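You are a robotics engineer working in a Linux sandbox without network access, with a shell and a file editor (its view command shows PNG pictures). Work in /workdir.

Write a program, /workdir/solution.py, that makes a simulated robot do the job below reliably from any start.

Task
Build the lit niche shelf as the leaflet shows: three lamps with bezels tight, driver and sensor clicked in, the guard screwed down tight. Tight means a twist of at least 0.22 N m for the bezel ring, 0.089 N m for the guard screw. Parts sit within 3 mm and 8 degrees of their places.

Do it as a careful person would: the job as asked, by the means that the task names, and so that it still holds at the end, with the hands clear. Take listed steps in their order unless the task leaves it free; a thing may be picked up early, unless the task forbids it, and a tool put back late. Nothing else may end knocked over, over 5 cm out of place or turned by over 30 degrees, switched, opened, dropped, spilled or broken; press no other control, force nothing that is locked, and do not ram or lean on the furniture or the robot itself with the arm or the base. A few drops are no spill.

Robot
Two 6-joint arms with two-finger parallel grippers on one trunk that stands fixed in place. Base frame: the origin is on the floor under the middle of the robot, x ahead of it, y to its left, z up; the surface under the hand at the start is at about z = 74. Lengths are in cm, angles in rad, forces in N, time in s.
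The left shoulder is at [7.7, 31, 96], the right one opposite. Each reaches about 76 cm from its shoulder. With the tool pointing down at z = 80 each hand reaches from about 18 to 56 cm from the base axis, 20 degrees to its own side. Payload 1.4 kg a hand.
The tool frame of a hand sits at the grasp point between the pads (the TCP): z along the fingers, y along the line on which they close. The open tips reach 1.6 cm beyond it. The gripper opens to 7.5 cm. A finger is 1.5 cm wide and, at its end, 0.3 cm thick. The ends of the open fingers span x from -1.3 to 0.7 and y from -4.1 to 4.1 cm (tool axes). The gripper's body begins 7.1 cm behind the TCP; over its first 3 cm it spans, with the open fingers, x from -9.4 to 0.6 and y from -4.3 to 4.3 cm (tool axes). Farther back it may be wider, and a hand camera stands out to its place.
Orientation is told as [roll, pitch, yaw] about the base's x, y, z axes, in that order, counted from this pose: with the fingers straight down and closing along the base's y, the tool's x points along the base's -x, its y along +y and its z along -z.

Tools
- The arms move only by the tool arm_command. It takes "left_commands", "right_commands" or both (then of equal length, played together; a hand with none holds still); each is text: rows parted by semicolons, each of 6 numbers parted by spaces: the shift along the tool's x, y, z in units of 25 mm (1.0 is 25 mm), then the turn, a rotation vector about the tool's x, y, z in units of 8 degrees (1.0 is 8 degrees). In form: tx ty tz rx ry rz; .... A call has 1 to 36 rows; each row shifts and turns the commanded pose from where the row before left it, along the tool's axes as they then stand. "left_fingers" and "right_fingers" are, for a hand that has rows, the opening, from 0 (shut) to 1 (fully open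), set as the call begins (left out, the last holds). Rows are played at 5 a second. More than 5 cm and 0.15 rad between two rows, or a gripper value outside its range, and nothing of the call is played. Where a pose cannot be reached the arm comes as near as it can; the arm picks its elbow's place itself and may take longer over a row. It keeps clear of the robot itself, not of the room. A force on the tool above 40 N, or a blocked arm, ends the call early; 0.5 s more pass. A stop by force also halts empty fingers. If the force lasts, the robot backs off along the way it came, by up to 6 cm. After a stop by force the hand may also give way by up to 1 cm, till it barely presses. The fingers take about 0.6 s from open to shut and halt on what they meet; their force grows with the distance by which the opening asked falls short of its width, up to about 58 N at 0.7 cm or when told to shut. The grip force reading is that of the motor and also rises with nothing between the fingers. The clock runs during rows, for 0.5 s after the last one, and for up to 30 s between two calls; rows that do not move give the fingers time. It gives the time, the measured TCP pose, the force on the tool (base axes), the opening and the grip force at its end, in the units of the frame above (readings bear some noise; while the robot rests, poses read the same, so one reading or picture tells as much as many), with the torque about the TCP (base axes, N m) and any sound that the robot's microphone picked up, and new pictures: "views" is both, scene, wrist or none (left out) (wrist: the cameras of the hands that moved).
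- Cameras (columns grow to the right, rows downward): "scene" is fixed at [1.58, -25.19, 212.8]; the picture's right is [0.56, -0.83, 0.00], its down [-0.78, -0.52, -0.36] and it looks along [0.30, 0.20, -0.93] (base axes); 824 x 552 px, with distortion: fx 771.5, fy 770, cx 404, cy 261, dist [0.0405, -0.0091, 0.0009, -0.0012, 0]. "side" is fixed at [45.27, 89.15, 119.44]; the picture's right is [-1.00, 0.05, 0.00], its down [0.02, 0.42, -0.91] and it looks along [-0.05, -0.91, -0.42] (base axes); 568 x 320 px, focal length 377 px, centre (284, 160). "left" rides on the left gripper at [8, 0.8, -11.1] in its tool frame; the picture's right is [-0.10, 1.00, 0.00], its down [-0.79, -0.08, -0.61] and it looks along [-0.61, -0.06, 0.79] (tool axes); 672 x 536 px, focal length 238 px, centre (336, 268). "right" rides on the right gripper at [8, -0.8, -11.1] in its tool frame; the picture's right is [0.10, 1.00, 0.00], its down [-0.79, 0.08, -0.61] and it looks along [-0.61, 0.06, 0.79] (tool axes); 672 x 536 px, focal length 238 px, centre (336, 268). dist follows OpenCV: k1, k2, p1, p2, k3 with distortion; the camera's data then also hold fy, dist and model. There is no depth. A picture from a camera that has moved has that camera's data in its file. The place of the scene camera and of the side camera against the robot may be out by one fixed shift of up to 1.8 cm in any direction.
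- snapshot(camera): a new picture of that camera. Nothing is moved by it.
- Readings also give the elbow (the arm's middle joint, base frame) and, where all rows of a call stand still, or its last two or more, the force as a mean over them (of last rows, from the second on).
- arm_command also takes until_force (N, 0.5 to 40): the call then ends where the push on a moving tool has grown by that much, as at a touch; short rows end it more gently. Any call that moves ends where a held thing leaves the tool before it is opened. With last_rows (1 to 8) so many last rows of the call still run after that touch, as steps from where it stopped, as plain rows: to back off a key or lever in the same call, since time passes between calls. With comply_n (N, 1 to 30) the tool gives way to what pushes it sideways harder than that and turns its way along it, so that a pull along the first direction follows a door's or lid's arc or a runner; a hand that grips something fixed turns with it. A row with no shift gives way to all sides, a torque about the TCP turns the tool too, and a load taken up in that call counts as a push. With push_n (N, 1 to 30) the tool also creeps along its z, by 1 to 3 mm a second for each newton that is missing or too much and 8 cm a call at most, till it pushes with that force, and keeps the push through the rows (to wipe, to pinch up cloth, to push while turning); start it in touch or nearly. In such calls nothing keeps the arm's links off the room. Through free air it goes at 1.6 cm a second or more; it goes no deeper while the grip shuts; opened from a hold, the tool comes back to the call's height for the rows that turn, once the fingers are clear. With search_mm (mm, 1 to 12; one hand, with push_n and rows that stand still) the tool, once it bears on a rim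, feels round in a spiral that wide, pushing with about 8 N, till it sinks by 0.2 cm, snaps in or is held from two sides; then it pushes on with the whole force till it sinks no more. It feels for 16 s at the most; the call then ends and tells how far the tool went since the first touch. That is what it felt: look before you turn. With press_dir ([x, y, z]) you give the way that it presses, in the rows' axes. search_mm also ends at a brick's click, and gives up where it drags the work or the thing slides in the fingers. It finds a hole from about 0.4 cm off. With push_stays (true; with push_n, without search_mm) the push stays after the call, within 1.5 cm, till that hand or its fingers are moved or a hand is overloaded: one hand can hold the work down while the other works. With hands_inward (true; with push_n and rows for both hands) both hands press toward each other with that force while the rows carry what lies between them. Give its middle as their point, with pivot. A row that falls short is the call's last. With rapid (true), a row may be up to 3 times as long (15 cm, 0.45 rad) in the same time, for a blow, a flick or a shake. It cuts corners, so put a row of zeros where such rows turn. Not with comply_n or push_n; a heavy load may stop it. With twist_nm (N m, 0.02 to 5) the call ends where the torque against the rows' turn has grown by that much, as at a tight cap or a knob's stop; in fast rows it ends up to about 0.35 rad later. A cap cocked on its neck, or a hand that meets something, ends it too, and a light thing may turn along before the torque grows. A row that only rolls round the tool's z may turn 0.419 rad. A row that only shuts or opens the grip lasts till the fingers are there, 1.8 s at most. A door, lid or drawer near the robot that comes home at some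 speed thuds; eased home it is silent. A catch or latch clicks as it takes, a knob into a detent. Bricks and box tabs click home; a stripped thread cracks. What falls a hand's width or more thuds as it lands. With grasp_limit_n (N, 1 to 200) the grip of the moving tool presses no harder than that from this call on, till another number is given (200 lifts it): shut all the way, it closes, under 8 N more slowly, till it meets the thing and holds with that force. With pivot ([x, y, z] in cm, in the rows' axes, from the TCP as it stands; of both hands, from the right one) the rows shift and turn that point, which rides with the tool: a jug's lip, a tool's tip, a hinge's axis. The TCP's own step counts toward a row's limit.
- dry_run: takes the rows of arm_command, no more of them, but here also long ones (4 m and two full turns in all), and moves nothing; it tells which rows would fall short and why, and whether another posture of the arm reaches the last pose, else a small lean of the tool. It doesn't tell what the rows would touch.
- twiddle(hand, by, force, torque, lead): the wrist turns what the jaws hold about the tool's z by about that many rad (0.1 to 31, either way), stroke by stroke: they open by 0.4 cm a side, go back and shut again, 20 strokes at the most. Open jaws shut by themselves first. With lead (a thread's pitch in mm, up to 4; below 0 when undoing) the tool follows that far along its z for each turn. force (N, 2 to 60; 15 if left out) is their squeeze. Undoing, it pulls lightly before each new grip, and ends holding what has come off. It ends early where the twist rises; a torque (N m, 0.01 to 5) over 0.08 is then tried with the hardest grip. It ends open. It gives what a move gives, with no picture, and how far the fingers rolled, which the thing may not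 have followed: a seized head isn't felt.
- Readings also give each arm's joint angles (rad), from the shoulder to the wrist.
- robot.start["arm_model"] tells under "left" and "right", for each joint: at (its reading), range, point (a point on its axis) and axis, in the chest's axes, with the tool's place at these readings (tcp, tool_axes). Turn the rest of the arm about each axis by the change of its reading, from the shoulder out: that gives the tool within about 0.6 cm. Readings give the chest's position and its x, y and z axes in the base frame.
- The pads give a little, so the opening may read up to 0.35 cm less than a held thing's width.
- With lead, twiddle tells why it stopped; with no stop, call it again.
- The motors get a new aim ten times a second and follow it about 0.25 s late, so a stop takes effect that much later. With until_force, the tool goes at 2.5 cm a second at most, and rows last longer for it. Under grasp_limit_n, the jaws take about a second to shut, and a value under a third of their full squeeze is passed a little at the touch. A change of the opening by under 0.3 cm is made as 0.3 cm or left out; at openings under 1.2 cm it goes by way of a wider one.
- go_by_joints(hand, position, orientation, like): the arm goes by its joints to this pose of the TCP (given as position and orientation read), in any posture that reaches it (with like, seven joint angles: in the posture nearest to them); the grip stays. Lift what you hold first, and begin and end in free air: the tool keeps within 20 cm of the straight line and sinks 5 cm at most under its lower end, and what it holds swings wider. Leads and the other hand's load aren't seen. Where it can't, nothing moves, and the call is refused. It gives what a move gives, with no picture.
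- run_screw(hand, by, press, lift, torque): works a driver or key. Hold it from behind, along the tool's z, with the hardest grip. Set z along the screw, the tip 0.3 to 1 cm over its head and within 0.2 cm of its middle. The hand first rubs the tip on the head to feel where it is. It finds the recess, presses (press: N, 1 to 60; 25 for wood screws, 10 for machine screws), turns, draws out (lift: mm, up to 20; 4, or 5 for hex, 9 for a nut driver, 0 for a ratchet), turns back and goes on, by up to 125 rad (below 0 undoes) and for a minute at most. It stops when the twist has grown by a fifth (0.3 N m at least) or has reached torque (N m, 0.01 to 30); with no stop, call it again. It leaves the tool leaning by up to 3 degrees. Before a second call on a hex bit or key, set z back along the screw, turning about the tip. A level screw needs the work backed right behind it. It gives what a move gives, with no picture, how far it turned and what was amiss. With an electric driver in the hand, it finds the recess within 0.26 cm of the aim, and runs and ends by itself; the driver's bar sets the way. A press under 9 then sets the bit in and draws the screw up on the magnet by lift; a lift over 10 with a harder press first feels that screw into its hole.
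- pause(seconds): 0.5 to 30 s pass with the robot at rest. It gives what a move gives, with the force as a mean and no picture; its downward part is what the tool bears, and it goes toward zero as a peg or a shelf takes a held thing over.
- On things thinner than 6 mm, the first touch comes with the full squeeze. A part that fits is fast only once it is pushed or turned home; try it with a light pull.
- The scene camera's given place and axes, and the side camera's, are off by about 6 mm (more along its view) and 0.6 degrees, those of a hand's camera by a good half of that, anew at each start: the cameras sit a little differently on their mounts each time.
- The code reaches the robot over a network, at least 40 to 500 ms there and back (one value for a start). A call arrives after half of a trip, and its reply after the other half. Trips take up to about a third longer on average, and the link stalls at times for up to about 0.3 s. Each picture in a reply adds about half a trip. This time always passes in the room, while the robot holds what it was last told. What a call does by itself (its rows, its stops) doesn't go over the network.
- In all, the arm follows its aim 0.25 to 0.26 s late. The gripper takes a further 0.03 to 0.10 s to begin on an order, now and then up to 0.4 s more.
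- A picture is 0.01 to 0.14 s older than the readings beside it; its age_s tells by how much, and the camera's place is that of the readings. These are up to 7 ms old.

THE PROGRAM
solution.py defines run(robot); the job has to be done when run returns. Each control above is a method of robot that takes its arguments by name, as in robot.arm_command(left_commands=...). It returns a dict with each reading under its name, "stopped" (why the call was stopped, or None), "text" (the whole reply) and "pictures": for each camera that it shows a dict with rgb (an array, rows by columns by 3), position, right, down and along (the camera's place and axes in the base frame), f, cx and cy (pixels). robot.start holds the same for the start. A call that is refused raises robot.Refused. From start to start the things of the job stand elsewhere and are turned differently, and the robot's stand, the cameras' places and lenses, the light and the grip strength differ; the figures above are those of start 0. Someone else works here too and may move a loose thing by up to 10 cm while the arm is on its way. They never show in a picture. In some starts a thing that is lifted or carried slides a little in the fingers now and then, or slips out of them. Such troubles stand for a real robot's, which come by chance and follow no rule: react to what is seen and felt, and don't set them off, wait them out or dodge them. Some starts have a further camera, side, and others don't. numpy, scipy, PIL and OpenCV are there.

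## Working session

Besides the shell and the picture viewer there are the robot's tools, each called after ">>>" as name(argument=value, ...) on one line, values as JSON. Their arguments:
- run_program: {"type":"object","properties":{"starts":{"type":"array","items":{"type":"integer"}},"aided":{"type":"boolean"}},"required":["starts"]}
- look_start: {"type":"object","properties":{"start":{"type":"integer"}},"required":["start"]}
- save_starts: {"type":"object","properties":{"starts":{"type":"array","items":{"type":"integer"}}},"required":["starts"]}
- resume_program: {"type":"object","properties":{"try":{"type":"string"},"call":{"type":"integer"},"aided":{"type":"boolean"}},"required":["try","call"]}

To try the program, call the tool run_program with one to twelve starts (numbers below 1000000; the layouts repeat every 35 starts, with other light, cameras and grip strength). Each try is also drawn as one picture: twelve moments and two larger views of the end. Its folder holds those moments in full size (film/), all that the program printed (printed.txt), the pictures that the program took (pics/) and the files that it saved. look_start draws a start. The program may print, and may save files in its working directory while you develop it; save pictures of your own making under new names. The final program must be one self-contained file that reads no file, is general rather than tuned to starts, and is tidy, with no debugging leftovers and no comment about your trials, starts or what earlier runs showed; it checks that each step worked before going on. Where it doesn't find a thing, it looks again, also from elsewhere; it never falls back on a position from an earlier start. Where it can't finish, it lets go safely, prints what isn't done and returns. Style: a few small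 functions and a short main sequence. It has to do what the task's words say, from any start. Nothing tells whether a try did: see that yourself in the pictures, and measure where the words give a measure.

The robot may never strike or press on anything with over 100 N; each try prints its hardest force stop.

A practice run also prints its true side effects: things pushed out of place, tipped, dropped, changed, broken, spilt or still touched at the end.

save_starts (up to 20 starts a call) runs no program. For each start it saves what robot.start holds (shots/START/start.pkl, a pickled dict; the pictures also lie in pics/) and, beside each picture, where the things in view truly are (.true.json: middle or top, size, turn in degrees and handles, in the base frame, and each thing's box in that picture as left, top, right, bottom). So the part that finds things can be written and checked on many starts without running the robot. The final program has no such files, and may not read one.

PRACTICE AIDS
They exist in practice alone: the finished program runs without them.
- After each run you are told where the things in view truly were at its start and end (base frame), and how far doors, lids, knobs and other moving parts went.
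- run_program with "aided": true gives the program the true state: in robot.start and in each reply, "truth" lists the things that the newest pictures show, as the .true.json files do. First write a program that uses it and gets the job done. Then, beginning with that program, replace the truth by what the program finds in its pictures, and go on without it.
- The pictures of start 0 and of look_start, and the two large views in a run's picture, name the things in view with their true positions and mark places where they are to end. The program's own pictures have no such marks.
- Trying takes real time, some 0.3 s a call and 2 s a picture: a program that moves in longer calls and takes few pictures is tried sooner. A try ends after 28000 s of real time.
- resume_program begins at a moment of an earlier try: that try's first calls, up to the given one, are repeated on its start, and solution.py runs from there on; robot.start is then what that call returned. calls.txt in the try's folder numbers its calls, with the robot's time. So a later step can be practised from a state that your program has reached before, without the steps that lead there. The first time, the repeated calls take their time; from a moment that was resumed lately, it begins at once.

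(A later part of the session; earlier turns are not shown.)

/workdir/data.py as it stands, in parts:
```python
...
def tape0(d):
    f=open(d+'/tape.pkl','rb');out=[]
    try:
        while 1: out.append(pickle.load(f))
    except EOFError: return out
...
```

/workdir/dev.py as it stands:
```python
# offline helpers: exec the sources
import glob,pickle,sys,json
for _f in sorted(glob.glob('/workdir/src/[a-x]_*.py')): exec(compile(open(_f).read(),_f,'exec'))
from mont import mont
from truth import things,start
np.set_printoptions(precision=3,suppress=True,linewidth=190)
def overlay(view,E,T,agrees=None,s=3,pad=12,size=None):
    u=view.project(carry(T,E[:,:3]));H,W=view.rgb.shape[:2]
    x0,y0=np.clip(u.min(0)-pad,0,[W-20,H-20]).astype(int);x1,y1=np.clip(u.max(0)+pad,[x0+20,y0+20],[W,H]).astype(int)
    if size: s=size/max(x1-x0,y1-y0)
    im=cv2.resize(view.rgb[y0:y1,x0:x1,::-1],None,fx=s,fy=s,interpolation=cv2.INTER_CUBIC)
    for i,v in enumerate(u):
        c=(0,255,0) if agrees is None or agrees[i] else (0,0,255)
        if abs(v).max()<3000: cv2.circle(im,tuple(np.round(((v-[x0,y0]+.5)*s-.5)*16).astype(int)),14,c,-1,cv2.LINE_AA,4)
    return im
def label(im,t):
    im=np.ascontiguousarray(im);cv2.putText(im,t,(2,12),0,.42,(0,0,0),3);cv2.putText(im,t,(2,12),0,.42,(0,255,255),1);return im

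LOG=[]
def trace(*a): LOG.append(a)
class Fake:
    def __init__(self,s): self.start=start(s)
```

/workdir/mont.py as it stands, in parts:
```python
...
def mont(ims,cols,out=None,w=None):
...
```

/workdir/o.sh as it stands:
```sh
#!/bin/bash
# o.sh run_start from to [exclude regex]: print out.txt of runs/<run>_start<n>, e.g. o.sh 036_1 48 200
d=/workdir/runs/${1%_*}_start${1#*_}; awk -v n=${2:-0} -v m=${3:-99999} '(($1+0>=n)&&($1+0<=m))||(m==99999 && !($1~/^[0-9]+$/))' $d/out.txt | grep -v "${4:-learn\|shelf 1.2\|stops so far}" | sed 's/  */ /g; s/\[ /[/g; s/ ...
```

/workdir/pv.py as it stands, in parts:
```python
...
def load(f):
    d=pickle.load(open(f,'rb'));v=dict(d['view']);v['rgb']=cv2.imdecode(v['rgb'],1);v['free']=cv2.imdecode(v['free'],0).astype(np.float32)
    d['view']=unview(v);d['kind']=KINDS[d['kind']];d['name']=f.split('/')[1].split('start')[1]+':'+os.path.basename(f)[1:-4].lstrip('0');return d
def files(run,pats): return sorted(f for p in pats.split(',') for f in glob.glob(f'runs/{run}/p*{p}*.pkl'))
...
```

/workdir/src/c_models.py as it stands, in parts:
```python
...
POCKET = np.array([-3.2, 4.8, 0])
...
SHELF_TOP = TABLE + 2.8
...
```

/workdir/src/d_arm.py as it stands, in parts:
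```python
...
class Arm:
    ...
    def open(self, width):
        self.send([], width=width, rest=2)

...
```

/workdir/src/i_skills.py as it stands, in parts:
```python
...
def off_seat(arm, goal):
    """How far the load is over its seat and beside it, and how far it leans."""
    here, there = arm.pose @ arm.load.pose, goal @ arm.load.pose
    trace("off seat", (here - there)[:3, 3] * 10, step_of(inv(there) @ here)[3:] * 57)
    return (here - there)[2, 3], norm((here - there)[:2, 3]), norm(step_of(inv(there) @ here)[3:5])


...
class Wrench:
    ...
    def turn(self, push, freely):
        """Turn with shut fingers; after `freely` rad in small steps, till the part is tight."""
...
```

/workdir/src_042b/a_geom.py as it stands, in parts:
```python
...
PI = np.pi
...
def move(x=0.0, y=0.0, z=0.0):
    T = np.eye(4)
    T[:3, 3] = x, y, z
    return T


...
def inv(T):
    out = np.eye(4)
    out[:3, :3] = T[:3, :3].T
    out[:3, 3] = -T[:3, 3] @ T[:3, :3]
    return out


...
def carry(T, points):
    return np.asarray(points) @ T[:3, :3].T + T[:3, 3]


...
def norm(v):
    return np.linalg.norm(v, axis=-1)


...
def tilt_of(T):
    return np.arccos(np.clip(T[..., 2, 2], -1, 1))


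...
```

```bash
cd /workdir; for s in 0 5 7 13 15 19 20 22 24 31 34; do echo "== $s"; awk '/===== driver0/{p=1} /===== guard0/{exit} p' runs/043_start$s/out.txt | grep "off seat\|check plug\|press" | cut -c9- | sed 's/  */ /g; s/\[ /[/g; s/ \]/]/g; s/check plug-in driver/CHECK/; s/off seat//' | awk '/press/{l=$0; next} {if(l)print l; l=""; print} END{if(l)print l}' | cut -c1-64 | head -14 | paste -sd'|' ; done; cat data.py; grep -n "DRIVER = \|GUARD = \|SCREW = \|MODULE = \|SENSOR = " -A3 src/c_models.py
```

```text
== 0
 [0.3 0.2 -0.3] [-0. -0.2 -0.2]| [-0.4 0.6 -0.3] [-0.2 0.1 -0.1]|CHECK [-0.3 -0.3 0.] -1.1104236812876422 [-0. -0.2 -0.]|press 26 [-0.4 0.8 -5.3] [-0.8, 1.0, 23.2] True|CHECK [-0.1 0.4 0.] 0.7900481787373792 [-0.1 0.1 -0.3]
== 5
 [0.1 0.6 -0.2] [0.2 0. -0.1]| [-0.2 0.2 -0.2] [-0.1 0.5 -0.2]|CHECK [-0. 0.2 0.] -0.4242202467102629 [0.1 0.1 -0.1]|press 26 [-0.4 -0.3 -6.7] [0.4, -0.7, 24.9] True|CHECK [-0. 0.4 0.] 0.6227132666438706 [-0. 0.2 -0.2]
== 7
 [-0.2 0.6 -1.7] [-0.2 -0.2 -0.]| [-0.5 0.4 -0.8] [-0.2 0. -0.1]|CHECK [-0.4 0.1 0.] -0.3056811168094953 [0. 0.2 -0.2]|press 30 [-0.5 1.3 -4.] [1.3, -0.9, 27.3] True|CHECK [-0.2 0.4 0.] 0.8918990726681386 [-0.1 0. -0.2]
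== 13
 [0.8 -0.5 -0.9] [-0. -0. 0.]| [-0.4 0.6 -0.9] [0.1 0.3 0.2]|CHECK [-0.3 0.4 0.] -0.22144564590774962 [0. 0.1 0.1]|press 26 [-0.1 -1.2 -4.6] [0.8, 0.0, 23.9] True|CHECK [-0.1 0.5 0.] 0.4098754898470247 [-0.2 0.1 -0.]
== 15
 [-0.1 -0.4 -1.5] [0.1 -0.4 0.1]| [-0.2 0.5 -1.] [0.1 0.1 0.]|CHECK [-0.2 0.2 0.] -0.2610352469170607 [0.1 0.3 -0.]|press 21 [0.2 -0.5 -4.3] [0.5, 0.3, 19.3] True|CHECK [-0.1 -0. 0.] 0.12750705299794163 [-0.1 -0.2 -0.]
== 19
 [0.9 0.1 -1.1] [0.2 0.4 0.1]| [0.2 0.1 -0.7] [0.1 0.7 0.1]|CHECK [0.2 0.2 0.] -0.48557398162387244 [-0. 0.2 0.]|press 26 [-1.4 -0.9 -4.6] [-0.2, -1.1, 25.5] True|CHECK [-0. 0.5 0.] 0.5390080543635634 [0. -0. -0.1]
== 20
 [-0.5 0.3 -0.5] [0.2 -0.1 0.1]| [-0.4 0.7 -0.4] [0.2 0.2 0.2]|CHECK [-0.3 0.5 0.] -0.3085524322676747 [0.1 0.1 0.1]|press 41 [-1.3 2.1 -10.2] [1.1, 0.6, 32.4] True|CHECK [-0.1 0.4 0.] 0.7559734155755393 [-0. 0. 0.1]
== 22
 [-0.1 0.4 -1.7] [0. 0. -0.]| [-0.4 0.3 -1.1] [0. 0.2 -0.1]|CHECK [-0.3 0.2 0.] -0.383613829481817 [0.1 0.1 0.]|press 21 [0.6 -0.6 -4.8] [1.1, -0.5, 19.6] True|CHECK [-0.1 0.4 0.] 0.5561102160676512 [-0.1 -0. -0.]
== 24
 [0.4 1.2 11.6] [-0.2 -0.5 -0.2]| [0.6 2.9 11.6] [-0.8 -2.1 -0.3]| [0.7 2. 12.4] [-0.2 -0.6 0.]| [-0. 2.4 13.2] [-0.6 -0.6 -0.]| [1.3 -0.3 11.6] [-0.5 -0.5 0.]| [-0.2 0.2 12.6] [-0.4 -1.1 0.2]|CHECK [-0.3 4. 0.] 5.6179096717522725 [0.5 -6.9 -0.1]|CHECK [1.1 0.5 0.] 3.1344985309534934 [-2.1 -6.3 -0.8]|press 34 [2.8 0.1 1.2] [1.3, 0.3, 37.1] False|CHECK [1.6 2.1 0.] 3.4482687902594478 [-1.6 -6.3 -1.2]|press 34 [3.1 0. 1.] [0.3, -0.7, 36.3] False|CHECK [1.6 3.4 0.] 3.329669017859942 [-1.8 -6.3 -1.3]|CHECK [1.6 3.4 0.] 2.7766237295502094 [-2.4 -6.1 -1.4]|CHECK [1.6 3.3 0.] 3.409417239136303 [-1.7 -6.4 -1.2]
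== 31
 [0.3 0.5 -1.2] [0.1 -0.2 -0.]| [-0.2 0.5 -1.] [-0.1 -0.3 0.1]|CHECK [-0.1 0.2 0.] -0.3478283742521171 [0.1 0.2 0.1]|press 26 [0.9 -0.1 -4.2] [0.4, -0.3, 23.7] True|CHECK [-0.1 0.5 0.] 0.7820887230884921 [-0.1 -0. -0.]
== 34
 [-0.4 0.4 -1.4] [0.3 -0.2 0.2]| [0. 0.5 -1.2] [0.1 0.1 0.2]|CHECK [0.1 0.3 0.] -0.2233985657592541 [0.1 0.1 0.2]|press 21 [0.1 -1.2 -5.2] [0.4, 1.3, 17.9] True|CHECK [-0.1 0.4 0.] 0.9436115802031964 [-0. -0.1 0.1]
from dev import *
KINDS={k.name:k for k in PARTS}
def tape0(d):
    f=open(d+'/tape.pkl','rb');out=[]
    try:
        while 1: out.append(pickle.load(f))
    except EOFError: return out
def pic(p): return dict(p,rgb=cv2.imdecode(p['rgb'],1))
def read_pose(r,side):
    M=move(*r[side+'_position']);M[:3,:3]=Rotation.from_euler('xyz',r[side+'_orientation']).as_matrix();return M@DOWN
def true_pose(t):
    k=KINDS.get(t['name']);T=move(*t['centre'][:2],t['foot_top_z'][1])@turn(np.radians(t['yaw'])*Z)
    return T@move(y=-.65) if k is HOUSING else T
def unview(d):
    v=View.__new__(View);v.__dict__=dict(d)
    v.image=cv2.GaussianBlur(v.rgb.astype(np.float32),(0,0),.6);return v
class Played:
    """offline robot that serves a tape"""
    Refused=KeyError
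    def __init__(self,run):
        self.tape=tape0(glob.glob('runs/'+run)[0]);self.n=0;self.start=self.serve('start')
    def serve(self,name):
        was,a,r=self.tape[self.n];assert was==name,(was,name,self.n);self.n+=1
        return dict(r,pictures={c:pic(p) for c,p in r.get('pictures',{}).items()})
    def __getattr__(self,name): return lambda **a:self.serve(name)
175:MODULE = Kind("light module", 2.1, 2.4, [(YELLOW, 0, 0.6), (WHITE, 1.2, 1.8)], module_edges, 4.1, 0.75,
176-              over(LAMPS, 2.1), 1.5, ways=2, leans=0.8)
177-DIFFUSER = Kind("diffuser", 2.45, 1.2, [(CREAM, 0, 2.2)], diffuser_edges, 4.76, 0.8, over(LAMPS, 2.4), 0.9,
178-                leans=0.3)
--
181:SENSOR = Kind("touch sensor", 1.1, 2.2, [(SENSOR_TOP, 0, 0.9), (SHADED, 1.6, 2.1), (SHADED, 1.6, 2.1)], sensor_edges,
182-              2.1, 0.55, over([SENSOR_HOLE], 1.0), 1.2, 0.25, leans=0.3, lying=1.45,
183-              profile=((1.1, 0), (1.1, 1.0), (0.76, 2.2)))
184:DRIVER = Kind("plug-in driver", 0.3, 3.2, [(WHITE, 0, 0.2)], driver_edges, 3.55, 0.8, over([POCKET], 1.0), 2.2, 0.25,
185-              ways=1, half=(5.2, 1.5), handles=((2.0, 0), (0, 0)), leans=0.4)
186:GUARD = Kind("driver guard", 0.3, 1.3, [(GREY, 0, 0.2)], guard_edges, 4.25, 0.95, over([POCKET], 1.3), 1.0,
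187-             ways=2, half=(5.55, 1.85), handles=((0, 0), (3, 0), (-3, 0)), leans=0.3)
188:SCREW = Kind("guard screw", 0.4, 1.75, [], head_edges, 0.8, 0.33, over(SCREW_HOLES, 0.67), 1.25, 1.0, lying=1.39,
189-             profile=((0.2, 0), (0.4, 0.14), (0.4, 0.52), (0.2, 0.52), (0.2, 1.6), (0.1, 1.75)))
190-PARTS = [HOUSING, MODULE, DIFFUSER, BEZEL, SENSOR, DRIVER, GUARD, SCREW]
191-
```

```bash
cd /workdir; cat sv.py; ls runs/043_start11/*.pkl | grep -i "driver" | head -20;  ls runs/043_start24/*.pkl | grep -i "driver" | head; grep -n "=====\|shut 4\|set down" runs/043_start11/out.txt runs/043_start24/out.txt | cut -c1-120 | head -40
```

```text
# sv.py run call,call.. : whole kept pictures with shelf edges
from pv import *
ims=[]
for spec in sys.argv[1:]:
    run,calls=spec.split(':');r,s=run.split('_')
    for c in calls.split(','):
        d=load(glob.glob(f'runs/{r}_start{s}/p{int(c):04d}_*')[0]);v=d['view']
        im=v.rgb[...,::-1].copy();im[v.free==0]//=2
        for u in v.project(carry(d['shelf'],SHELF_EDGES[:,:3])):
            if abs(u).max()<2000: cv2.circle(im,tuple(u.round().astype(int).tolist()),1,(0,255,0),-1)
        ims.append(label(cv2.resize(im[:460],None,fx=.75,fy=.75,interpolation=cv2.INTER_AREA),d['name']))
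mont(ims,3,'v/a.png')
runs/043_start11/p0192_examine_driver.pkl
runs/043_start11/p0194_high_driver.pkl
runs/043_start11/p0197_hover_driver.pkl
runs/043_start11/p0204_sight_driver.pkl
runs/043_start11/p0208_sight_driver.pkl
runs/043_start11/p0211_sight_driver.pkl
runs/043_start11/p0215_sight_driver.pkl
runs/043_start11/p0218_sight_driver.pkl
runs/043_start11/p0222_check_driver.pkl
runs/043_start11/p0244_check_driver.pkl
runs/043_start11/p0249_examine_driver.pkl
runs/043_start11/p0252_check_driver.pkl
runs/043_start11/p0261_examine_driver.pkl
runs/043_start11/p0264_check_driver.pkl
runs/043_start11/p0273_examine_driver.pkl
runs/043_start11/p0282_examine_driver.pkl
runs/043_start11/p0284_examine_driver.pkl
runs/043_start11/p0288_examine_driver.pkl
runs/043_start11/p0290_examine_driver.pkl
runs/043_start11/p0294_examine_driver.pkl
runs/043_start24/p0213_examine_driver.pkl
runs/043_start24/p0215_high_driver.pkl
runs/043_start24/p0217_hover_driver.pkl
runs/043_start24/p0225_sight_driver.pkl
runs/043_start24/p0228_sight_driver.pkl
runs/043_start24/p0231_sight_driver.pkl
runs/043_start24/p0235_sight_driver.pkl
runs/043_start24/p0238_sight_driver.pkl
runs/043_start24/p0242_sight_driver.pkl
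runs/043_start24/p0245_sight_driver.pkl
runs/043_start11/out.txt:1:   0 ===== calibrate at 0 07:43:27 cpu 0
runs/043_start11/out.txt:18:  17 ===== move_shelf at 44 07:43:57 cpu 2
runs/043_start11/out.txt:25:  26    shut 4.65 38.5
runs/043_start11/out.txt:27:  29    set down [ 0.1 -0.1  0.5 -0.  -0.  -0. ]
runs/043_start11/out.txt:46:  60    shut 4.06 28.6
runs/043_start11/out.txt:55:  80    shut 4.1 27.8
runs/043_start11/out.txt:64: 100    shut 4.1 28.2
runs/043_start11/out.txt:73: 120    shut 4.06 28.4
runs/043_start11/out.txt:82: 140    shut 4.06 27.3
runs/043_start11/out.txt:90: 160    shut 4.07 28.4
runs/043_start11/out.txt:99: 180    shut 4.06 28.1
runs/043_start11/out.txt:102: 187 ===== driver0 at 494 07:50:42 cpu 49
runs/043_start11/out.txt:141: 222 ===== fix-driver at 594 07:52:19 cpu 56
runs/043_start11/out.txt:163: 244 ===== driver0 at 637 07:52:56 cpu 57
runs/043_start24/out.txt:1:   0 ===== calibrate at 0 07:43:25 cpu 0
runs/043_start24/out.txt:18:  17 ===== move_shelf at 41 07:43:53 cpu 2
runs/043_start24/out.txt:33:  46    shut 4.69 45.1
runs/043_start24/out.txt:35:  49    set down [ 0.2 -0.   0.4 -0.  -0.   0. ]
runs/043_start24/out.txt:55:  80    shut 4.06 28.7
runs/043_start24/out.txt:64: 101    shut 4.09 28.8
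runs/043_start24/out.txt:73: 121    shut 4.09 28.5
runs/043_start24/out.txt:82: 141    shut 4.06 28.4
runs/043_start24/out.txt:91: 161    shut 4.06 28.2
runs/043_start24/out.txt:100: 181    shut 4.09 28.2
runs/043_start24/out.txt:109: 201    shut 4.06 28.7
runs/043_start24/out.txt:112: 208 ===== driver0 at 529 07:51:21 cpu 54
runs/043_start24/out.txt:169: 261 ===== fix-driver at 668 07:53:46 cpu 66
runs/043_start24/out.txt:211: 305 ===== driver0 at 743 07:54:50 cpu 69
```

```bash
cd /workdir; cat pv.py; cat > t90.py <<'E'
# t90.py run_start:call,call ... : crop round a point of the shelf (default the pocket) in any taped wrist picture
from pv import *
ims=[]
for spec in sys.argv[1:]:
    run,calls=spec.split(':');r,s=run.split('_')
    tp=tape0(f'runs/{r}_start{s}')
    for c in calls.split(','):
        for cam,p in tp[int(c)][2]['pictures'].items():
            im=cv2.imdecode(p['rgb'],1)[...,::-1]
            ims.append(label(np.ascontiguousarray(im[60:400,130:540]),f'{s}:{c}'))
mont(ims,3,'v/a.png')
E
rm -f v/a.png; python3 t90.py 043_11:204,222,249 043_24:225,242,249; python3 - <<'E'
from data import *
for s in (11,24):
    tp=tape0(f'runs/043_start{s}')
    print(s,[i for i,(n,a,r) in enumerate(tp[:60]) if r.get('pictures')])
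E
```

```text
# pv.py runprefix pattern[,pattern] cols size [half-window px] : crops round the part of the kept pictures
from data import *
import os
KINDS['shelf']=SHELF
def load(f):
    d=pickle.load(open(f,'rb'));v=dict(d['view']);v['rgb']=cv2.imdecode(v['rgb'],1);v['free']=cv2.imdecode(v['free'],0).astype(np.float32)
    d['view']=unview(v);d['kind']=KINDS[d['kind']];d['name']=f.split('/')[1].split('start')[1]+':'+os.path.basename(f)[1:-4].lstrip('0');return d
def files(run,pats): return sorted(f for p in pats.split(',') for f in glob.glob(f'runs/{run}/p*{p}*.pkl'))
def crop(d,size,half,T=None,dots=True):
    v=d['view'];T=d['pose'] if T is None else T;u=v.project(carry(T,-d['kind'].height/3*Z)).astype(int);u=np.clip(u,0,[671,535])
    c=np.pad(v.rgb,((half,half),(half,half),(0,0)))[u[1]:u[1]+2*half,u[0]:u[0]+2*half,::-1];k=size/2/half
    im=cv2.resize(c,None,fx=k,fy=k,interpolation=cv2.INTER_CUBIC);px=lambda P:((v.project(carry(T,P))-u+half+.5)*k*16-8).astype(np.int32)
    if dots and d['kind'] is SCREW:
        for pts in np.split(SCREW.outline(),2): cv2.polylines(im,[cv2.convexHull(px(pts))],True,(0,255,0),1,cv2.LINE_AA,4)
    elif dots:
        for p in px(d['kind'].edges(carry(inv(T),v.eye))[:,:3]): cv2.circle(im,tuple(map(int,p)),12,(0,255,0),-1,cv2.LINE_AA,4)
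    return label(im,d['name'])
def true_of(d,kind=None,near=None):
    kind=kind or d['kind'];near=d['pose'][:3,3] if near is None else near
    ts=[t for t in d['truth'] or [] if t['name'].endswith(kind.name)]
    return min(ts,key=lambda t:norm(np.array(t['centre'])-near)) if ts else None
if __name__=='__main__':
    a=sys.argv;mont([crop(load(f),int(a[4]),int(a[5]) if len(a)>5 else 70,dots=len(a)<7) for f in files(a[1],a[2])],int(a[3]),'v/a.png')
11 [0, 3, 5, 7, 9, 13, 15, 17, 20, 22, 36, 38, 40, 44, 46, 48, 51, 53, 55, 57]
24 [0, 3, 5, 7, 9, 13, 15, 17, 20, 22, 24, 27, 39, 41, 54, 56, 58]
```

View /workdir/v/a.png

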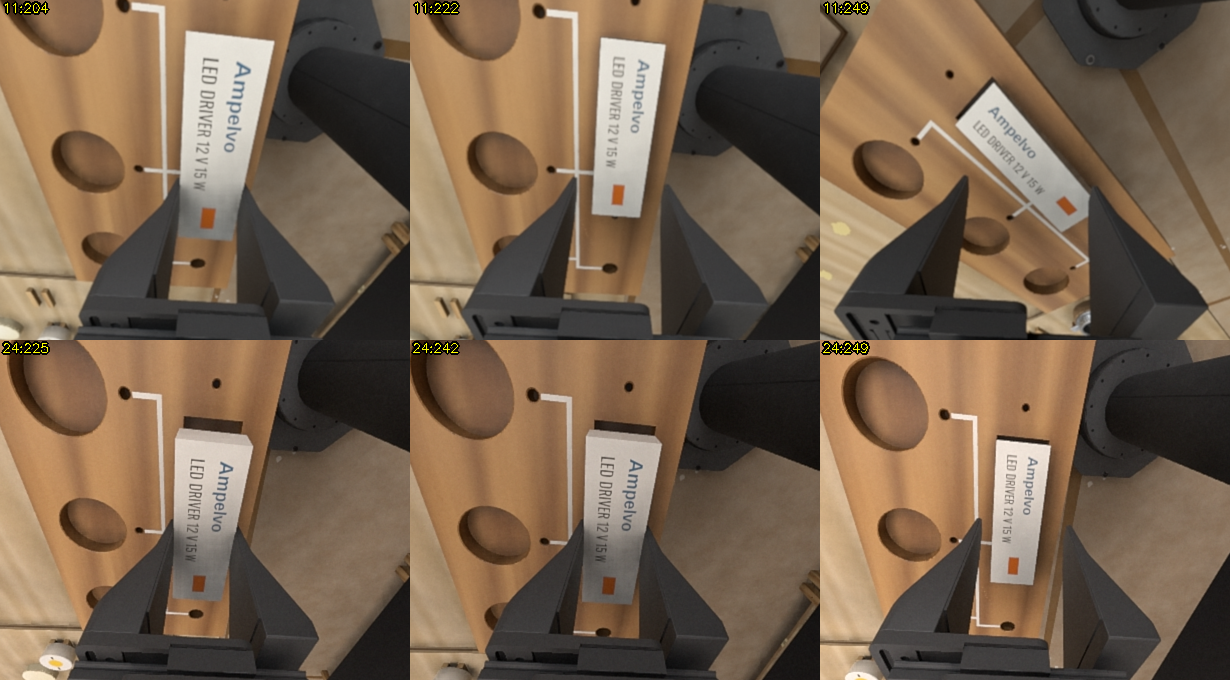

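```bash
cd /workdir; rm -f v/a.png; python3 t90.py 043_11:3,36,46 043_24:54,56,58
```

```text
(no output)
```

View /workdir/v/a.png

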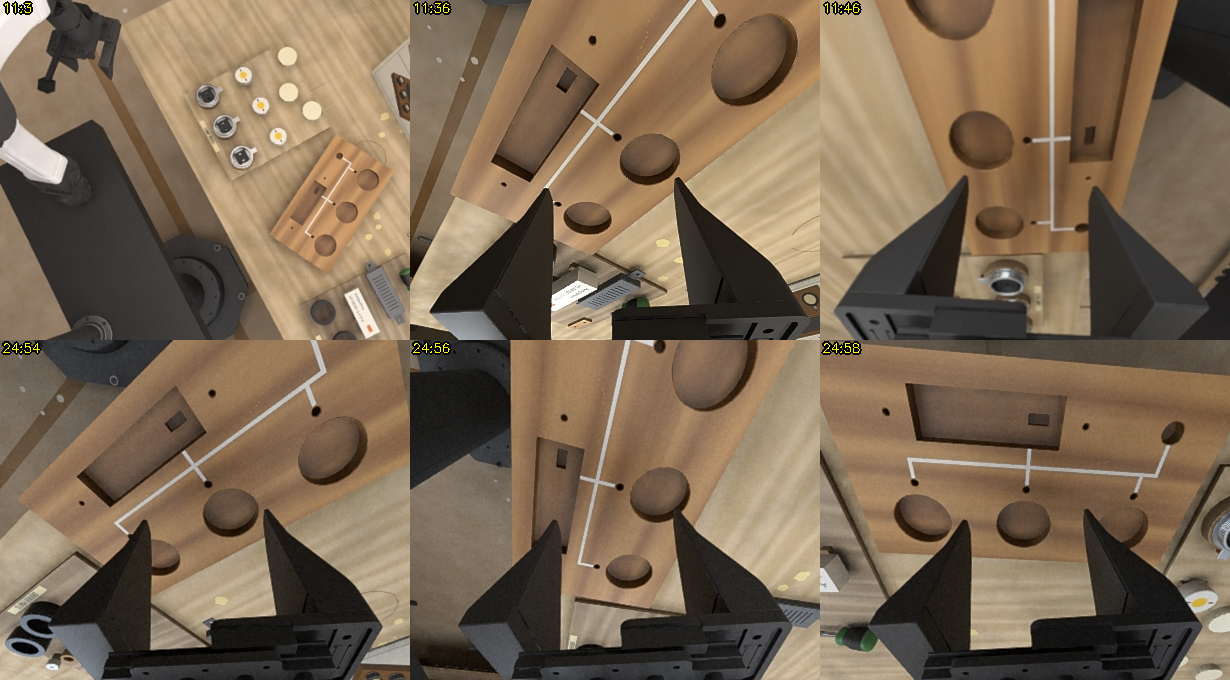

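```bash
cd /workdir; cat > t91.py <<'E'
from pv import *
import sys
for run in sys.argv[2:]:
  for f in files(run,'sight_'+sys.argv[1]+',check_'+sys.argv[1]):
    d=pickle.load(open(f,'rb'))
    tr=d['truth'] or []
    sh=[t for t in tr if t['name']=='niche shelf']; t=[t for t in tr if t['name'].endswith(d['kind'])]
    if not sh or not t: continue
    S=move(*sh[0]['centre'][:2],SHELF_TOP)@turn(np.radians(sh[0]['yaw'])*Z)
    t=min(t,key=lambda t:norm(np.array(t['centre'])-d['pose'][:3,3]))
    print(f.split('/')[1][4:],os.path.basename(f)[1:11],d['side'],'true',(carry(inv(S),t['centre'])-POCKET)*10,t['foot_top_z'],t['yaw']-sh[0]['yaw'],'est',(carry(inv(d['shelf']),d['pose'][:3,3])-POCKET)*10, 'hand tilt %.0f'%np.degrees(PI-tilt_of(d['hand'])))
E
python3 t91.py driver 043_start11 043_start24 043_start5 043_start22 | cut -c1-150; grep -n "POCKET =\|def driver_edges" -A4 src/c_models.py | head -30; ./o.sh 043_11 192 216 'learn\|shelf 1' 120
```

```text
start11 0204_sight right true [-2.157  0.604 31.   ] [77.9, 81.8] 0.0 est [-1.04   0.741 46.905] hand tilt 0
start11 0208_sight right true [-0.157  0.569 21.   ] [77.1, 80.7] 0.0 est [ 0.222  1.076 37.263] hand tilt 1
start11 0211_sight right true [ 2.825 -0.484  6.   ] [75.5, 79.2] 0.0 est [ 2.315 -0.875 22.227] hand tilt 2
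start11 0215_sight right true [-0.21  -2.431 19.   ] [76.8, 80.5] 0.0 est [ 0.212 -1.273 36.674] hand tilt 2
start11 0218_sight right true [ 1.825 -0.466  5.   ] [75.5, 79.2] 0.0 est [ 1.918 -1.134 22.754] hand tilt 3
start11 0222_check right true [ 1.825 -0.466  1.   ] [74.6, 79.2] 0.0 est [-0.249  0.166 12.851] hand tilt 4
start11 0244_check right true [3.842 0.499 1.   ] [74.6, 79.2] 0.0 est [ 0.031  0.041 12.5  ] hand tilt 0
start11 0252_check right true [3.842 0.499 1.   ] [74.6, 79.2] 0.0 est [-0.011  0.007 12.62 ] hand tilt 0
start11 0264_check right true [3.842 0.499 1.   ] [74.6, 79.2] 0.0 est [ 0.036  0.051 12.547] hand tilt 0
start11 0297_check right true [3.842 0.499 1.   ] [74.6, 79.2] 0.0 est [-0.021 -0.063 12.419] hand tilt 0
start11 0321_check right true [3.842 0.499 1.   ] [74.6, 79.2] 0.0 est [ 0.033  0.024 12.421] hand tilt 0
start24 0225_sight right true [ 1.377 -2.041 33.   ] [78.5, 81.7] -1.0 est [ 0.338 -0.47  46.684] hand tilt 0
start24 0228_sight right true [ 3.306  0.028 21.   ] [77.1, 80.7] 0.0 est [-0.378  0.433 37.952] hand tilt 2
start24 0231_sight right true [ 6.339 -0.867  7.   ] [75.8, 79.2] 0.0 est [ 2.698 -1.019 23.23 ] hand tilt 2
start24 0235_sight right true [ 2.342 -1.006 19.   ] [77.0, 80.4] 0.0 est [-0.106 -0.338 36.999] hand tilt 4
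start24 0238_sight right true [5.305 0.098 8.   ] [76.0, 79.3] 0.0 est [ 2.425 -0.672 24.8  ] hand tilt 4
start24 0242_sight right true [ 3.376 -1.971 20.   ] [77.2, 80.5] 0.0 est [ 0.31  -1.109 38.016] hand tilt 4
start24 0245_sight right true [ 2.307 -0.007  8.   ] [76.0, 79.2] 0.0 est [-0.285 -1.35  24.687] hand tilt 5
start24 0249_check right true [3.306 0.028 1.   ] [74.6, 79.2] 0.0 est [-0.023  0.094 12.438] hand tilt 6
start24 0261_check left true [3.306 0.028 1.   ] [74.6, 79.2] 0.0 est [-0.004  0.013 12.557] hand tilt 0
start24 0283_check left true [ 4.341 -0.937  1.   ] [74.6, 79.2] 0.0 est [ 0.124 -0.008 12.483] hand tilt 0
start24 0305_check left true [6.305 0.133 2.   ] [74.6, 79.3] 0.0 est [-0.001  0.051 12.577] hand tilt 0
start24 0313_check left true [6.305 0.133 2.   ] [74.6, 79.3] 0.0 est [-0.038  0.032 12.597] hand tilt 0
start24 0325_check left true [6.305 0.133 2.   ] [74.6, 79.3] 0.0 est [-0.055  0.011 12.476] hand tilt 0
start24 0354_check left true [6.305 0.133 2.   ] [74.6, 79.3] 0.0 est [ 0.006  0.003 12.488] hand tilt 0
start5 0205_sight right true [ 0.843  0.551 33.   ] [78.5, 81.7] -1.0 est [-0.875  0.64  45.402] hand tilt 0
start5 0209_sight right true [ 1.842  0.534 21.   ] [77.3, 80.5] 0.0 est [-0.161  0.893 37.157] hand tilt 0
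start5 0211_sight right true [ 0.843  0.551 -4.   ] [74.8, 78.0] 0.0 est [ 0.28  -0.196 12.37 ] hand tilt 0
start5 0215_check right true [ 0.843  0.551 -4.   ] [74.8, 77.9] 0.0 est [ 0.038  0.03  12.571] hand tilt 1
start5 0231_check left true [ 0.843  0.551 -6.   ] [74.7, 77.8] 0.0 est [-0.054  0.177 10.012] hand tilt 1
start22 0202_sight right true [-0.85   0.434 31.   ] [78.3, 81.6] 0.0 est [-0.822  0.598 45.629] hand tilt 0
start22 0204_sight right true [-0.85   0.434 20.   ] [77.2, 80.5] 0.0 est [-0.385  0.258 35.488] hand tilt 1
start22 0206_sight right true [ 0.15   0.452 -4.   ] [74.8, 78.0] 0.0 est [ 0.431  0.235 10.886] hand tilt 0
start22 0210_check right true [ 0.15   0.452 -4.   ] [74.8, 77.9] 0.0 est [-0.009  0.06  12.546] hand tilt 1
start22 0222_check left true [-0.85   0.434 -6.   ] [74.7, 77.8] 0.0 est [ 0.035  0.011 10.073] hand tilt 0
49:POCKET = np.array([-3.2, 4.8, 0])
50-SCREW_HOLES = [POCKET + 7.3 * s * X for s in (-1, 1)]
51-SENSOR_HOLE = np.array([10.8, 4.8, 0])
52-SHELF_TOP = TABLE + 2.8
53-
--
100:def driver_edges(eye):
101-    return np.vstack([rectangle([0, 0, 0], 5.545, 1.82, -PALER), rectangle([3.73, 0, 0], 0.8, 0.4, BLUER, 0.15, 0.08)])
102-
103-
104-def guard_edges(eye):
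 192 examine plug-in driver right [49.3 -25.7 76.5] 0.92 [-0.1 0.2 0.2] tilt 0.0
 192 plan plug-in driver [49.2 -25.5 78.3] tilt 0.0 right direct 0.1 best 0.1 take 0.1 hand tilt 0.0 None
 194 track plug-in driver 0.97 [-0. 0.1 -0.] tilt 0.0
 195 rehearse [1.1 -0.2 3. 0.4 -0.5 0.1]
 196 rehearse [-0.6 -1.1 -0.6 0. 0.1 -0.2]
 197 track plug-in driver 0.98 [-0. 0. -0.] tilt 0.0
 198 lowered [-0.2 -0.7 0.8 -0. 0.1 -0.2]
 200 shut 3.55 28.1
 204 load False 0.94 64 [-0.1 -0. -0.7 0.1 -1.1 -0.1]
 205 rehearse [1.9 0.8 1.1 0.6 0.2 -0.]
 206 rehearse [-0.6 -0.1 -0.9 -0.2 0.2 0.]
 207 rehearse [-1. 0.1 0.2 0.2 0. 0.1]
 208 load False 0.97 66 [0.1 -0. -0.3 0. -0.6 0.1]
 209 off seat [0.4 1.5 10.4] [-0.4 -0.3 -0.1]
 211 load False 0.96 65 [0. -0. -0.4 0.1 -0.8 -0.1]
 211 off seat [0.2 2.2 10.5] [-0.8 -1. -0.1]
 212 rehearse [-1.9 -0.6 -1.7 0. 0.1 0.1]
 213 rehearse [1.2 0.4 1.7 0.2 -0. 0.1]
 214 rehearse [1.2 0.2 0. 0. 0.1 -0.3]
 215 load False 0.99 67 [0. -0. -0.1 0.1 -0.5 -0.]
 216 off seat [1. 1.2 10.7] [-0.2 -0.3 0.1]
```

```bash
cd /workdir; cat src/g_parts.py; grep -n "^class Fit" -A62 src/b_vision.py
```

```text
# ---------------------------------------------------------------- parts in the hands' pictures

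def leanings(most):
    """Upright, and leaning to all sides by up to this angle."""
    rings = np.linspace(0, most, round(most / 0.27) + 1)[1:]
    return [move()] + [turn(t * np.array([np.cos(a), np.sin(a), 0])) for t in rings for a in np.arange(8) * PI / 4]


def levelled(T):
    """The pose with its z upright, or straight down if it is nearer to that."""
    return swung(T, np.cross(T[:3, 2] * np.sign(T[2, 2]), Z))


def across(view, T, reach, step):
    """The pose, shifted over a grid that faces the camera."""
    return view.pose @ shifted(inv(view.pose) @ T, span(reach, step), span(reach, step))


def best_of(view, kind, poses, blur=1.5):
    poses = np.array(poses)
    edges = kind.edges(carry(inv(poses[len(poses) // 2]), view.eye))
    return poses[np.argmax(edge_scores(view, edges, poses, blur))]


def refit(view, kind, T, shift=0.5):
    """The fit of a part that lies near this pose; level, unless the picture speaks against it."""
    lean, twist, scale = 0.02 + kind.leans / 3, 0.2 if kind.ways else 1e-4, 0.05 if kind.lying else 0.003
    fit = Fit(view, kind.edges, T, [shift] * 3 + [lean, lean, twist], (4, 3, 2, 2), scale=scale)
    if abs(fit.pose[2, 2]) < (0.996 if kind is MODULE else 0.975):
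        return fit
    flat = Fit(view, kind.edges, levelled(fit.pose), [shift] * 3 + [0.006, 0.006, twist], (3, 2, 2), scale=scale)
    return flat if flat.score > 0.85 * fit.score else fit


def search_part(view, kind, near, reach=2.0):
    """The best fit of a part within reach of a pose."""
    near = move(*near[:3, 3]) @ turn(yaw_of(near) * Z)
    turns = leanings(kind.leans)
    if any(kind.half):
        turns = [turn((a + b) * Z) @ turn(c * Y) for a in (0, PI) for b in span(0.1, 0.1) for c in span(0.25, 0.25)]
    elif kind is SENSOR:
        turns += [kind.resting(R, -kind.height * Z) for R in kind.on_side(1, PI)]
    starts = []
    for R in turns:
        poses = shifted(near @ R, span(reach, 0.2), span(reach, 0.2), span(1, 1))
        scores = edge_scores(view, kind.edges(carry(inv(near @ R), view.eye))[::2], poses, 2.0)
        starts.append((scores.max(), poses[np.argmax(scores)]))
    fits = []
    for _, T in sorted(starts, key=lambda each: -each[0])[:5]:
        T = refit(view, kind, T).pose
        if kind.ways and not any(kind.half):
            poses = [T @ turn(a * Z) for a in np.arange(0, 2 * PI / kind.ways, 0.08)]
            T = max(poses, key=lambda T: edge_scores(view, kind.edges(carry(inv(T), view.eye)), T, 1.0))
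        fits.append(refit(view, kind, T))
    return max(fits, key=lambda fit: fit.score)


def paint_sensor(view, T, middle):
    """How blue the sensor looks round this pixel. Its stem is white; its cap mirrors the ceiling or the table."""
    ring, eye, image = arc(0 * Z, 1, Z, 24)[:, :3], carry(inv(T), view.eye), np.zeros((400, 400), np.uint8)
    sight = (T[:3, 3] - view.eye) / norm(T[:3, 3] - view.eye)
    for radius, top, bottom in [(0.8, -1.0, -2.2), (1.08, 0, -1.0)][::1 if eye[2] > -1 else -1]:
        upper, lower = radius * ring + top * Z, radius * ring + bottom * Z
        faces = [(np.array([upper[k], lower[k], lower[k - 1], upper[k - 1]]), ring[k] + ring[k - 1]) for k in range(24)]
        for corners, out in faces + [(upper, Z), (lower, -Z)] + [(0.375 * ring, Z)] * (top == 0):
            normal = T[:3, :3] @ out / norm(out)
            up = normal[2] + 0.3 if top else (sight - 2 * (sight @ normal) * normal)[2]
            blue = 250 if norm(corners[0]) < 0.5 else np.interp(up, [-0.4, 0.8], [20, 95 if top else 115])
            if (eye - corners[0]) @ out > 0:
                cv2.fillConvexPoly(image, (4 * (view.project(carry(T, corners)) - middle + 50)).astype(np.int32), blue)
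    return cv2.GaussianBlur(cv2.resize(image, (100, 100), interpolation=cv2.INTER_AREA).astype(np.float32), (0, 0), 1)


def match_sensor(view, poses, reach):
    """Score and pose of the best match of the sensor on its side, within reach of one of these poses."""
    blue, matches = np.log((view.image[..., 2] + 8) / (view.image[..., 0] + 8)), []
    blue[view.free == 0] = np.median(blue[view.free > 0])
    for T in poses:
        middle, pixel = view.project(carry(T, -1.1 * Z)), max(carry(inv(view.pose), T[:3, 3])[2], 5) / view.focal[0]
        painted, n = paint_sensor(view, T, middle), round(reach / pixel)
        near = cv2.dilate((painted > 5).astype(np.uint8), np.ones((11, 11)))
        patch = cv2.getRectSubPix(blue, (100 + 2 * n,) * 2, np.clip(middle, 0, np.array(blue.shape[::-1]) - 1).tolist())
        scores = cv2.matchTemplate(patch, painted, cv2.TM_CCOEFF_NORMED, mask=near)
        _, score, _, at = cv2.minMaxLoc(np.where(abs(scores) < 1, scores, 0))
        matches.append((score, move(*view.pose[:3, :2] @ (np.array(at) - n) * pixel) @ T))
    return max(matches, key=lambda match: match[0])


def track_sensor(view, T, reach, yaws):
    """The same near one pose, turned by any of these angles and in both of the ways in which it comes to lie."""
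    turns = [turn((yaw_of(T) + a) * Z) @ turn(tilt * Y) for a in yaws for tilt in (1.29, PI / 2)]
    return match_sensor(view, [move(*carry(T, -1.1 * Z)) @ R @ move(z=1.1) for R in turns], reach)


def spot_sensor(view, foot):
    """The same near a point of a surface."""
    _, T = match_sensor(view, [SENSOR.resting(R, foot) for R in SENSOR.on_side(16)], 2.0)
    return track_sensor(view, move(*on_level(view, T[:3, 3], foot[2] + 1.1) - T[:3, 3]) @ T, 0.6, span(PI, PI / 20))


def metal(view, point):
    """How much each pixel differs from the wood around it as bare steel does, in spots as small as a screw at this point."""
    rgb = view.rgb.copy()
    rgb[view.free == 0] = np.median(rgb[view.free > 0], 0)
    over_wood = np.log((view.rgb + np.float32(8)) / (cv2.medianBlur(rgb, 41) + np.float32(8)))
    bluer, lighter = over_wood[..., 2] - over_wood[..., 0], over_wood[..., 1]
    shine = np.clip(np.maximum(bluer / 0.2, (abs(lighter + 0.1) - 0.3) / 0.5 + 5 * np.minimum(bluer, 0)), 0, 1)
    solid = cv2.GaussianBlur(shine, (0, 0), 1) * view.free > 0.62
    _, spots, boxes, _ = cv2.connectedComponentsWithStats(solid.astype(np.uint8))
    large = norm(boxes[:, 2:4]) > 3.8 * view.focal[0] / carry(inv(view.pose), point)[2]
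    return shine * (cv2.dilate((large[spots] & solid).astype(np.uint8), np.ones((5, 5))) == 0)


def match_head(view, T, reach):
    """Score and pose of the best match of a screw's head, which is bright when seen from straight above."""
    poses, view = across(view, T, reach, 0.05), copy(view)
    pixels = view.project(carry_all(poses, np.vstack([arc(-0.1 * Z, r, Z, 16)[:, :3] for r in (0.32, 0.52)])))
    ring, around = np.split(np.log(sample(view.image, pixels)[..., 1:].mean(-1) + 15), 2, -1)
    scores = np.sort(np.clip(ring - around, -1, 1), -1)[:, :12].mean(-1)
    view.free = np.ones_like(view.free)
    return scores.max(), Fit(view, SCREW.edges, poses[np.argmax(scores)], [0.1, 0.1] + [1e-4] * 4, (2, 2), scale=0.05).pose


def match_screw(view, shine, poses):
    """Score and pose of the best match of a screw's outline among these poses, which are all turned alike."""
    T, mask = poses[len(poses) // 2], np.zeros((64, 64), np.uint8)
    middle, outline = view.project(carry(T, -0.6 * Z)), SCREW.outline()
    if T[2, 2] > 0.99:
        outline[:, 2] = np.maximum(outline[:, 2], -1.25)
    for points in np.split(carry(T, outline), 2):
        hull = cv2.convexHull((16 * (view.project(points) - middle + 32)).astype(np.int32))
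        cv2.fillConvexPoly(mask, hull, 255, cv2.LINE_AA, 4)
    away = cv2.distanceTransform((mask < 70).astype(np.uint8), cv2.DIST_L2, 3)
    offsets = np.argwhere(away < 4.5)[:, ::-1] - 32
    inside, sector = away[away < 4.5] == 0, (np.arctan2(*offsets.T) % (2 * PI) // (PI / 3))
    zones = np.array([inside] + [~inside & (sector == k) for k in range(6)], np.float32).T
    pixels = view.project(carry_all(poses, -0.6 * Z[None])) + offsets
    free = sample(view.free, pixels)
    means = (sample(shine, pixels) * free) @ zones / np.maximum(free @ zones, 0.5 * zones.sum(0) + 1e-6)
    scores = means[:, 0] - 0.7 * means[:, 1:].mean(1) - 0.4 * means[:, 1:].max(1)
    return scores.max(), poses[np.argmax(scores)]


def spot_screw(view, foot, reach):
    """Scores and poses of a screw that stands or lies near this point of a surface, one for each way it may be turned."""
    shine, grid = metal(view, foot), span(reach, 0.12)
    standing = [move(), turn(PI * Y)]
    rough = [match_screw(view, shine, shifted(SCREW.resting(R, foot), grid, grid)) for R in standing + SCREW.on_side(12)]
    middle = Part(SCREW, max(rough, key=lambda match: match[0])[1]).middle
    matches = [match_screw(view, shine, across(view, SCREW.resting(R, np.r_[middle[:2], foot[2]]), 0.6, 0.06))
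               for R in standing + SCREW.on_side(36)]
    head = match_head(view, SCREW.resting(move(), foot), reach)
    return [head if head[0] > 0.55 else matches[0]] + matches[1:]


def settle(rig, part, eye):
    """Add a line of sight to a small part, and put the part where these lines meet what it rests on."""
    part.sightings.append((eye, part.pose[:3, 3].copy()))
    ways = [(point - eye) / norm(point - eye) for eye, point in part.sightings]
    rows = np.vstack([(np.eye(3) - np.outer(way, way)) / 0.04 for way in ways])
    wanted = np.concatenate([block @ point for block, (_, point) in zip(np.split(rows, len(ways)), part.sightings)])
    rest, options = part.pose[2, 3] - carry(part.pose, part.kind.outline())[:, 2].min(), []
    for level, spread in ((TABLE, 0.15), (TRAY_TOP, 0.15), (SHELF_TOP, 0.15), (part.pose[2, 3] - rest, 1.0)):
        A, b = np.r_[rows, [Z / spread]], np.r_[wanted, (level + rest) / spread]
        point = np.linalg.lstsq(A, b, rcond=None)[0]
        odd = 4 * (rig.surface(point + part.middle - part.pose[:3, 3]) != level) + 4 * spread
        options.append((norm(A @ point - b) ** 2 + odd, point))
    trace("settle", part.kind.name, np.array([o[0] for o in options]), min(options, key=lambda option: option[0])[1])
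    part.pose[:3, 3] = min(options, key=lambda option: option[0])[1]


def track(view, part, reach):
    """The pose of a part that should lie within reach of where it was."""
    kind = part.kind
    if kind is SCREW:
        score, T = match_head(view, part.pose, reach)
        if score < 0.55 or part.pose[2, 2] < 0.9:
            score, T = match_screw(view, metal(view, part.middle), across(view, part.pose, reach, 0.04))
        good = score > 0.25
    elif kind is SENSOR and part.lies:
        score, T = track_sensor(view, part.pose, reach, span(0.24, 0.06))
        good = score > 0.6
    else:
        fit = refit(view, kind, best_of(view, kind, across(view, part.pose, reach, 0.1)))
        score, T, good = fit.share, fit.pose, fit.share > 0.55
    trace("track", kind.name, round(score, 2), (T - part.pose)[:3, 3], "tilt", np.degrees(tilt_of(T)).round())
    if not good:
        raise Trouble(f"the {kind.name} is not where it was")
    return T


def track_load(view, hand, load):
    """How a part sits in the fingers, between which it may have slid or tipped."""
    kind, pads, before = load.kind, move(z=1.3), hand @ load.pose
    if kind is SCREW:
        score, T = match_head(view, before, 0.6)
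        trace("load", round(score, 2), (inv(hand) @ T - load.pose)[:3, 3] * 10)
        if score < 0.55:
            raise Trouble("the guard screw has moved in the fingers")
        return inv(hand) @ T
    axes, twist, scale = move(), 0.1 if kind.ways and not any(kind.half) else 0.02, 0.05 if kind.lying else 0.006
    axes[:3, :3] = np.c_[np.cross(hand[:3, 1], before[:3, 2]), hand[:3, 1], before[:3, 2]]
    tips = kind is not DIFFUSER     # its plain rim doesn't tell its tilt
    moved = best_of(view, kind, [hand @ move(x, 0, z) @ pads @ turn(a * Y) @ inv(pads) @ load.pose
                                 for x in span(0.9, 0.15) for z in span(0.6, 0.2) for a in span(0.36 * tips, 0.09)])
    still, slid = (Fit(view, kind.edges, T, [0.3, 0.06, deep, roll, tip, twist], (3, 2, 2), axes=axes, scale=scale)
                   for T, deep, roll, tip in ((before, 0.06, 0.012, 0.008), (moved, 0.15, 0.05, 0.02 + 0.08 * tips)))
    sight = (view.eye - before[:3, 3]) / norm(view.eye - before[:3, 3])
    mirrored = not any(kind.half) and slid.pose[:3, 2] @ before[:3, 2] < (slid.pose[:3, 2] @ sight) * (before[:3, 2] @ sight)
    fit = slid if slid.score > 1.1 * still.score + 3 and slid.share > 0.55 and not mirrored else still
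    trace("load", fit is slid, round(fit.share, 2), fit.count, step_of(inv(pads) @ inv(hand) @ fit.pose @ inv(load.pose) @ pads) * [10, 10, 10, 57, 57, 57])
    if fit.share < 0.45 and tips:
        raise Trouble(f"the {kind.name} has moved in the fingers")
    return inv(hand) @ fit.pose if fit.share > 0.45 else load.pose
135:class Fit:
136-    """The pose at which a model's edges follow those of the picture, and how well they do.
137-
138-    `model` gives the edges for a place of the eye in its own frame. The pose is held to `guess` within `spread`
139-    (shifts and turns along `axes`, else along the guess's own axes). Light areas may glare by a part of a pixel,
140-    and the model's size may be off by the share `scale`.
141-    """
142-
143-    def __init__(self, view, model, guess, spread, reaches=(5, 3, 2, 2), start=None, axes=None, scale=1e-4):
144-        T, flaws, turned = (guess if start is None else start), np.zeros(2), np.eye(8)
145-        if axes is not None:
146-            turned[:6, :6] = np.kron(np.eye(2), axes[:3, :3].T @ guess[:3, :3])
147-        prior = turned.T @ np.diag(1 / np.r_[spread, 0.15, scale] ** 2) @ turned
148-        for reach in reaches:
149-            edges = model(carry(inv(T), view.eye))
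150-            found, across, weight, seen = find_edges(view, edges, T, reach)
151-            for k in range(3):
152-                rows = self.misses(view, edges, found, across, T)
153-                J, miss = rows[:, :8], rows[:, 8] - rows[:, 6:8] @ flaws
154-                w = weight / (1 + (miss / max(0.45, reach / (1.5 + 1.5 * k))) ** 2) ** 2 / 0.5 ** 2
155-                back = np.r_[step_of(inv(T) @ guess), -flaws]
156-                change = np.linalg.solve(J.T @ (J * w[:, None]) + prior, J.T @ (w * miss) + prior @ back)
157-                T, flaws = T @ pose_of(change[:6]), flaws + change[6:]
158-        self.pose = T
159-        self.count = int(((weight > 0) & (abs(miss) < 0.8)).sum())
160-        self.share = self.count / max(seen.sum(), 1)
161-        self.score = (weight * np.exp(-(miss / 0.8) ** 2)).sum()
162-
163-    @staticmethod
164-    def misses(view, edges, found, across, T):
165-        """For each edge point: how its miss depends on the pose, the glare and the size; then the miss."""
166-        points = carry(T, edges[:, :3])
167-        u = view.project(points)
168-        slope = np.stack([((view.project(points + 1e-3 * a) - u) * across).sum(1) * 1e3 for a in T[:3, :3].T], 1)
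169-        return np.c_[slope, np.cross(edges[:, :3], slope), np.sign(edges[:, 9:].sum(1)), (slope * edges[:, :3]).sum(1),
170-                     ((found - u) * across).sum(1)]
171-
172-
173-def edge_scores(view, edges, poses, blur=1.5):
174-    """How well the picture's edges follow the model at each of these poses."""
175-    u, _, across = draw_edges(view, edges, poses)
176-    image = cv2.GaussianBlur(view.image, (0, 0), blur)
177-    ahead, behind = u + blur * across, u - blur * across
178-    rise = ((sample(image, ahead) - sample(image, behind)) * edges[:, 9:]).sum(-1)
179-    free = np.minimum(sample(view.free, ahead), sample(view.free, behind)) > 0.9
180-    return (np.tanh(rise / 20) * free).sum(-1)
```

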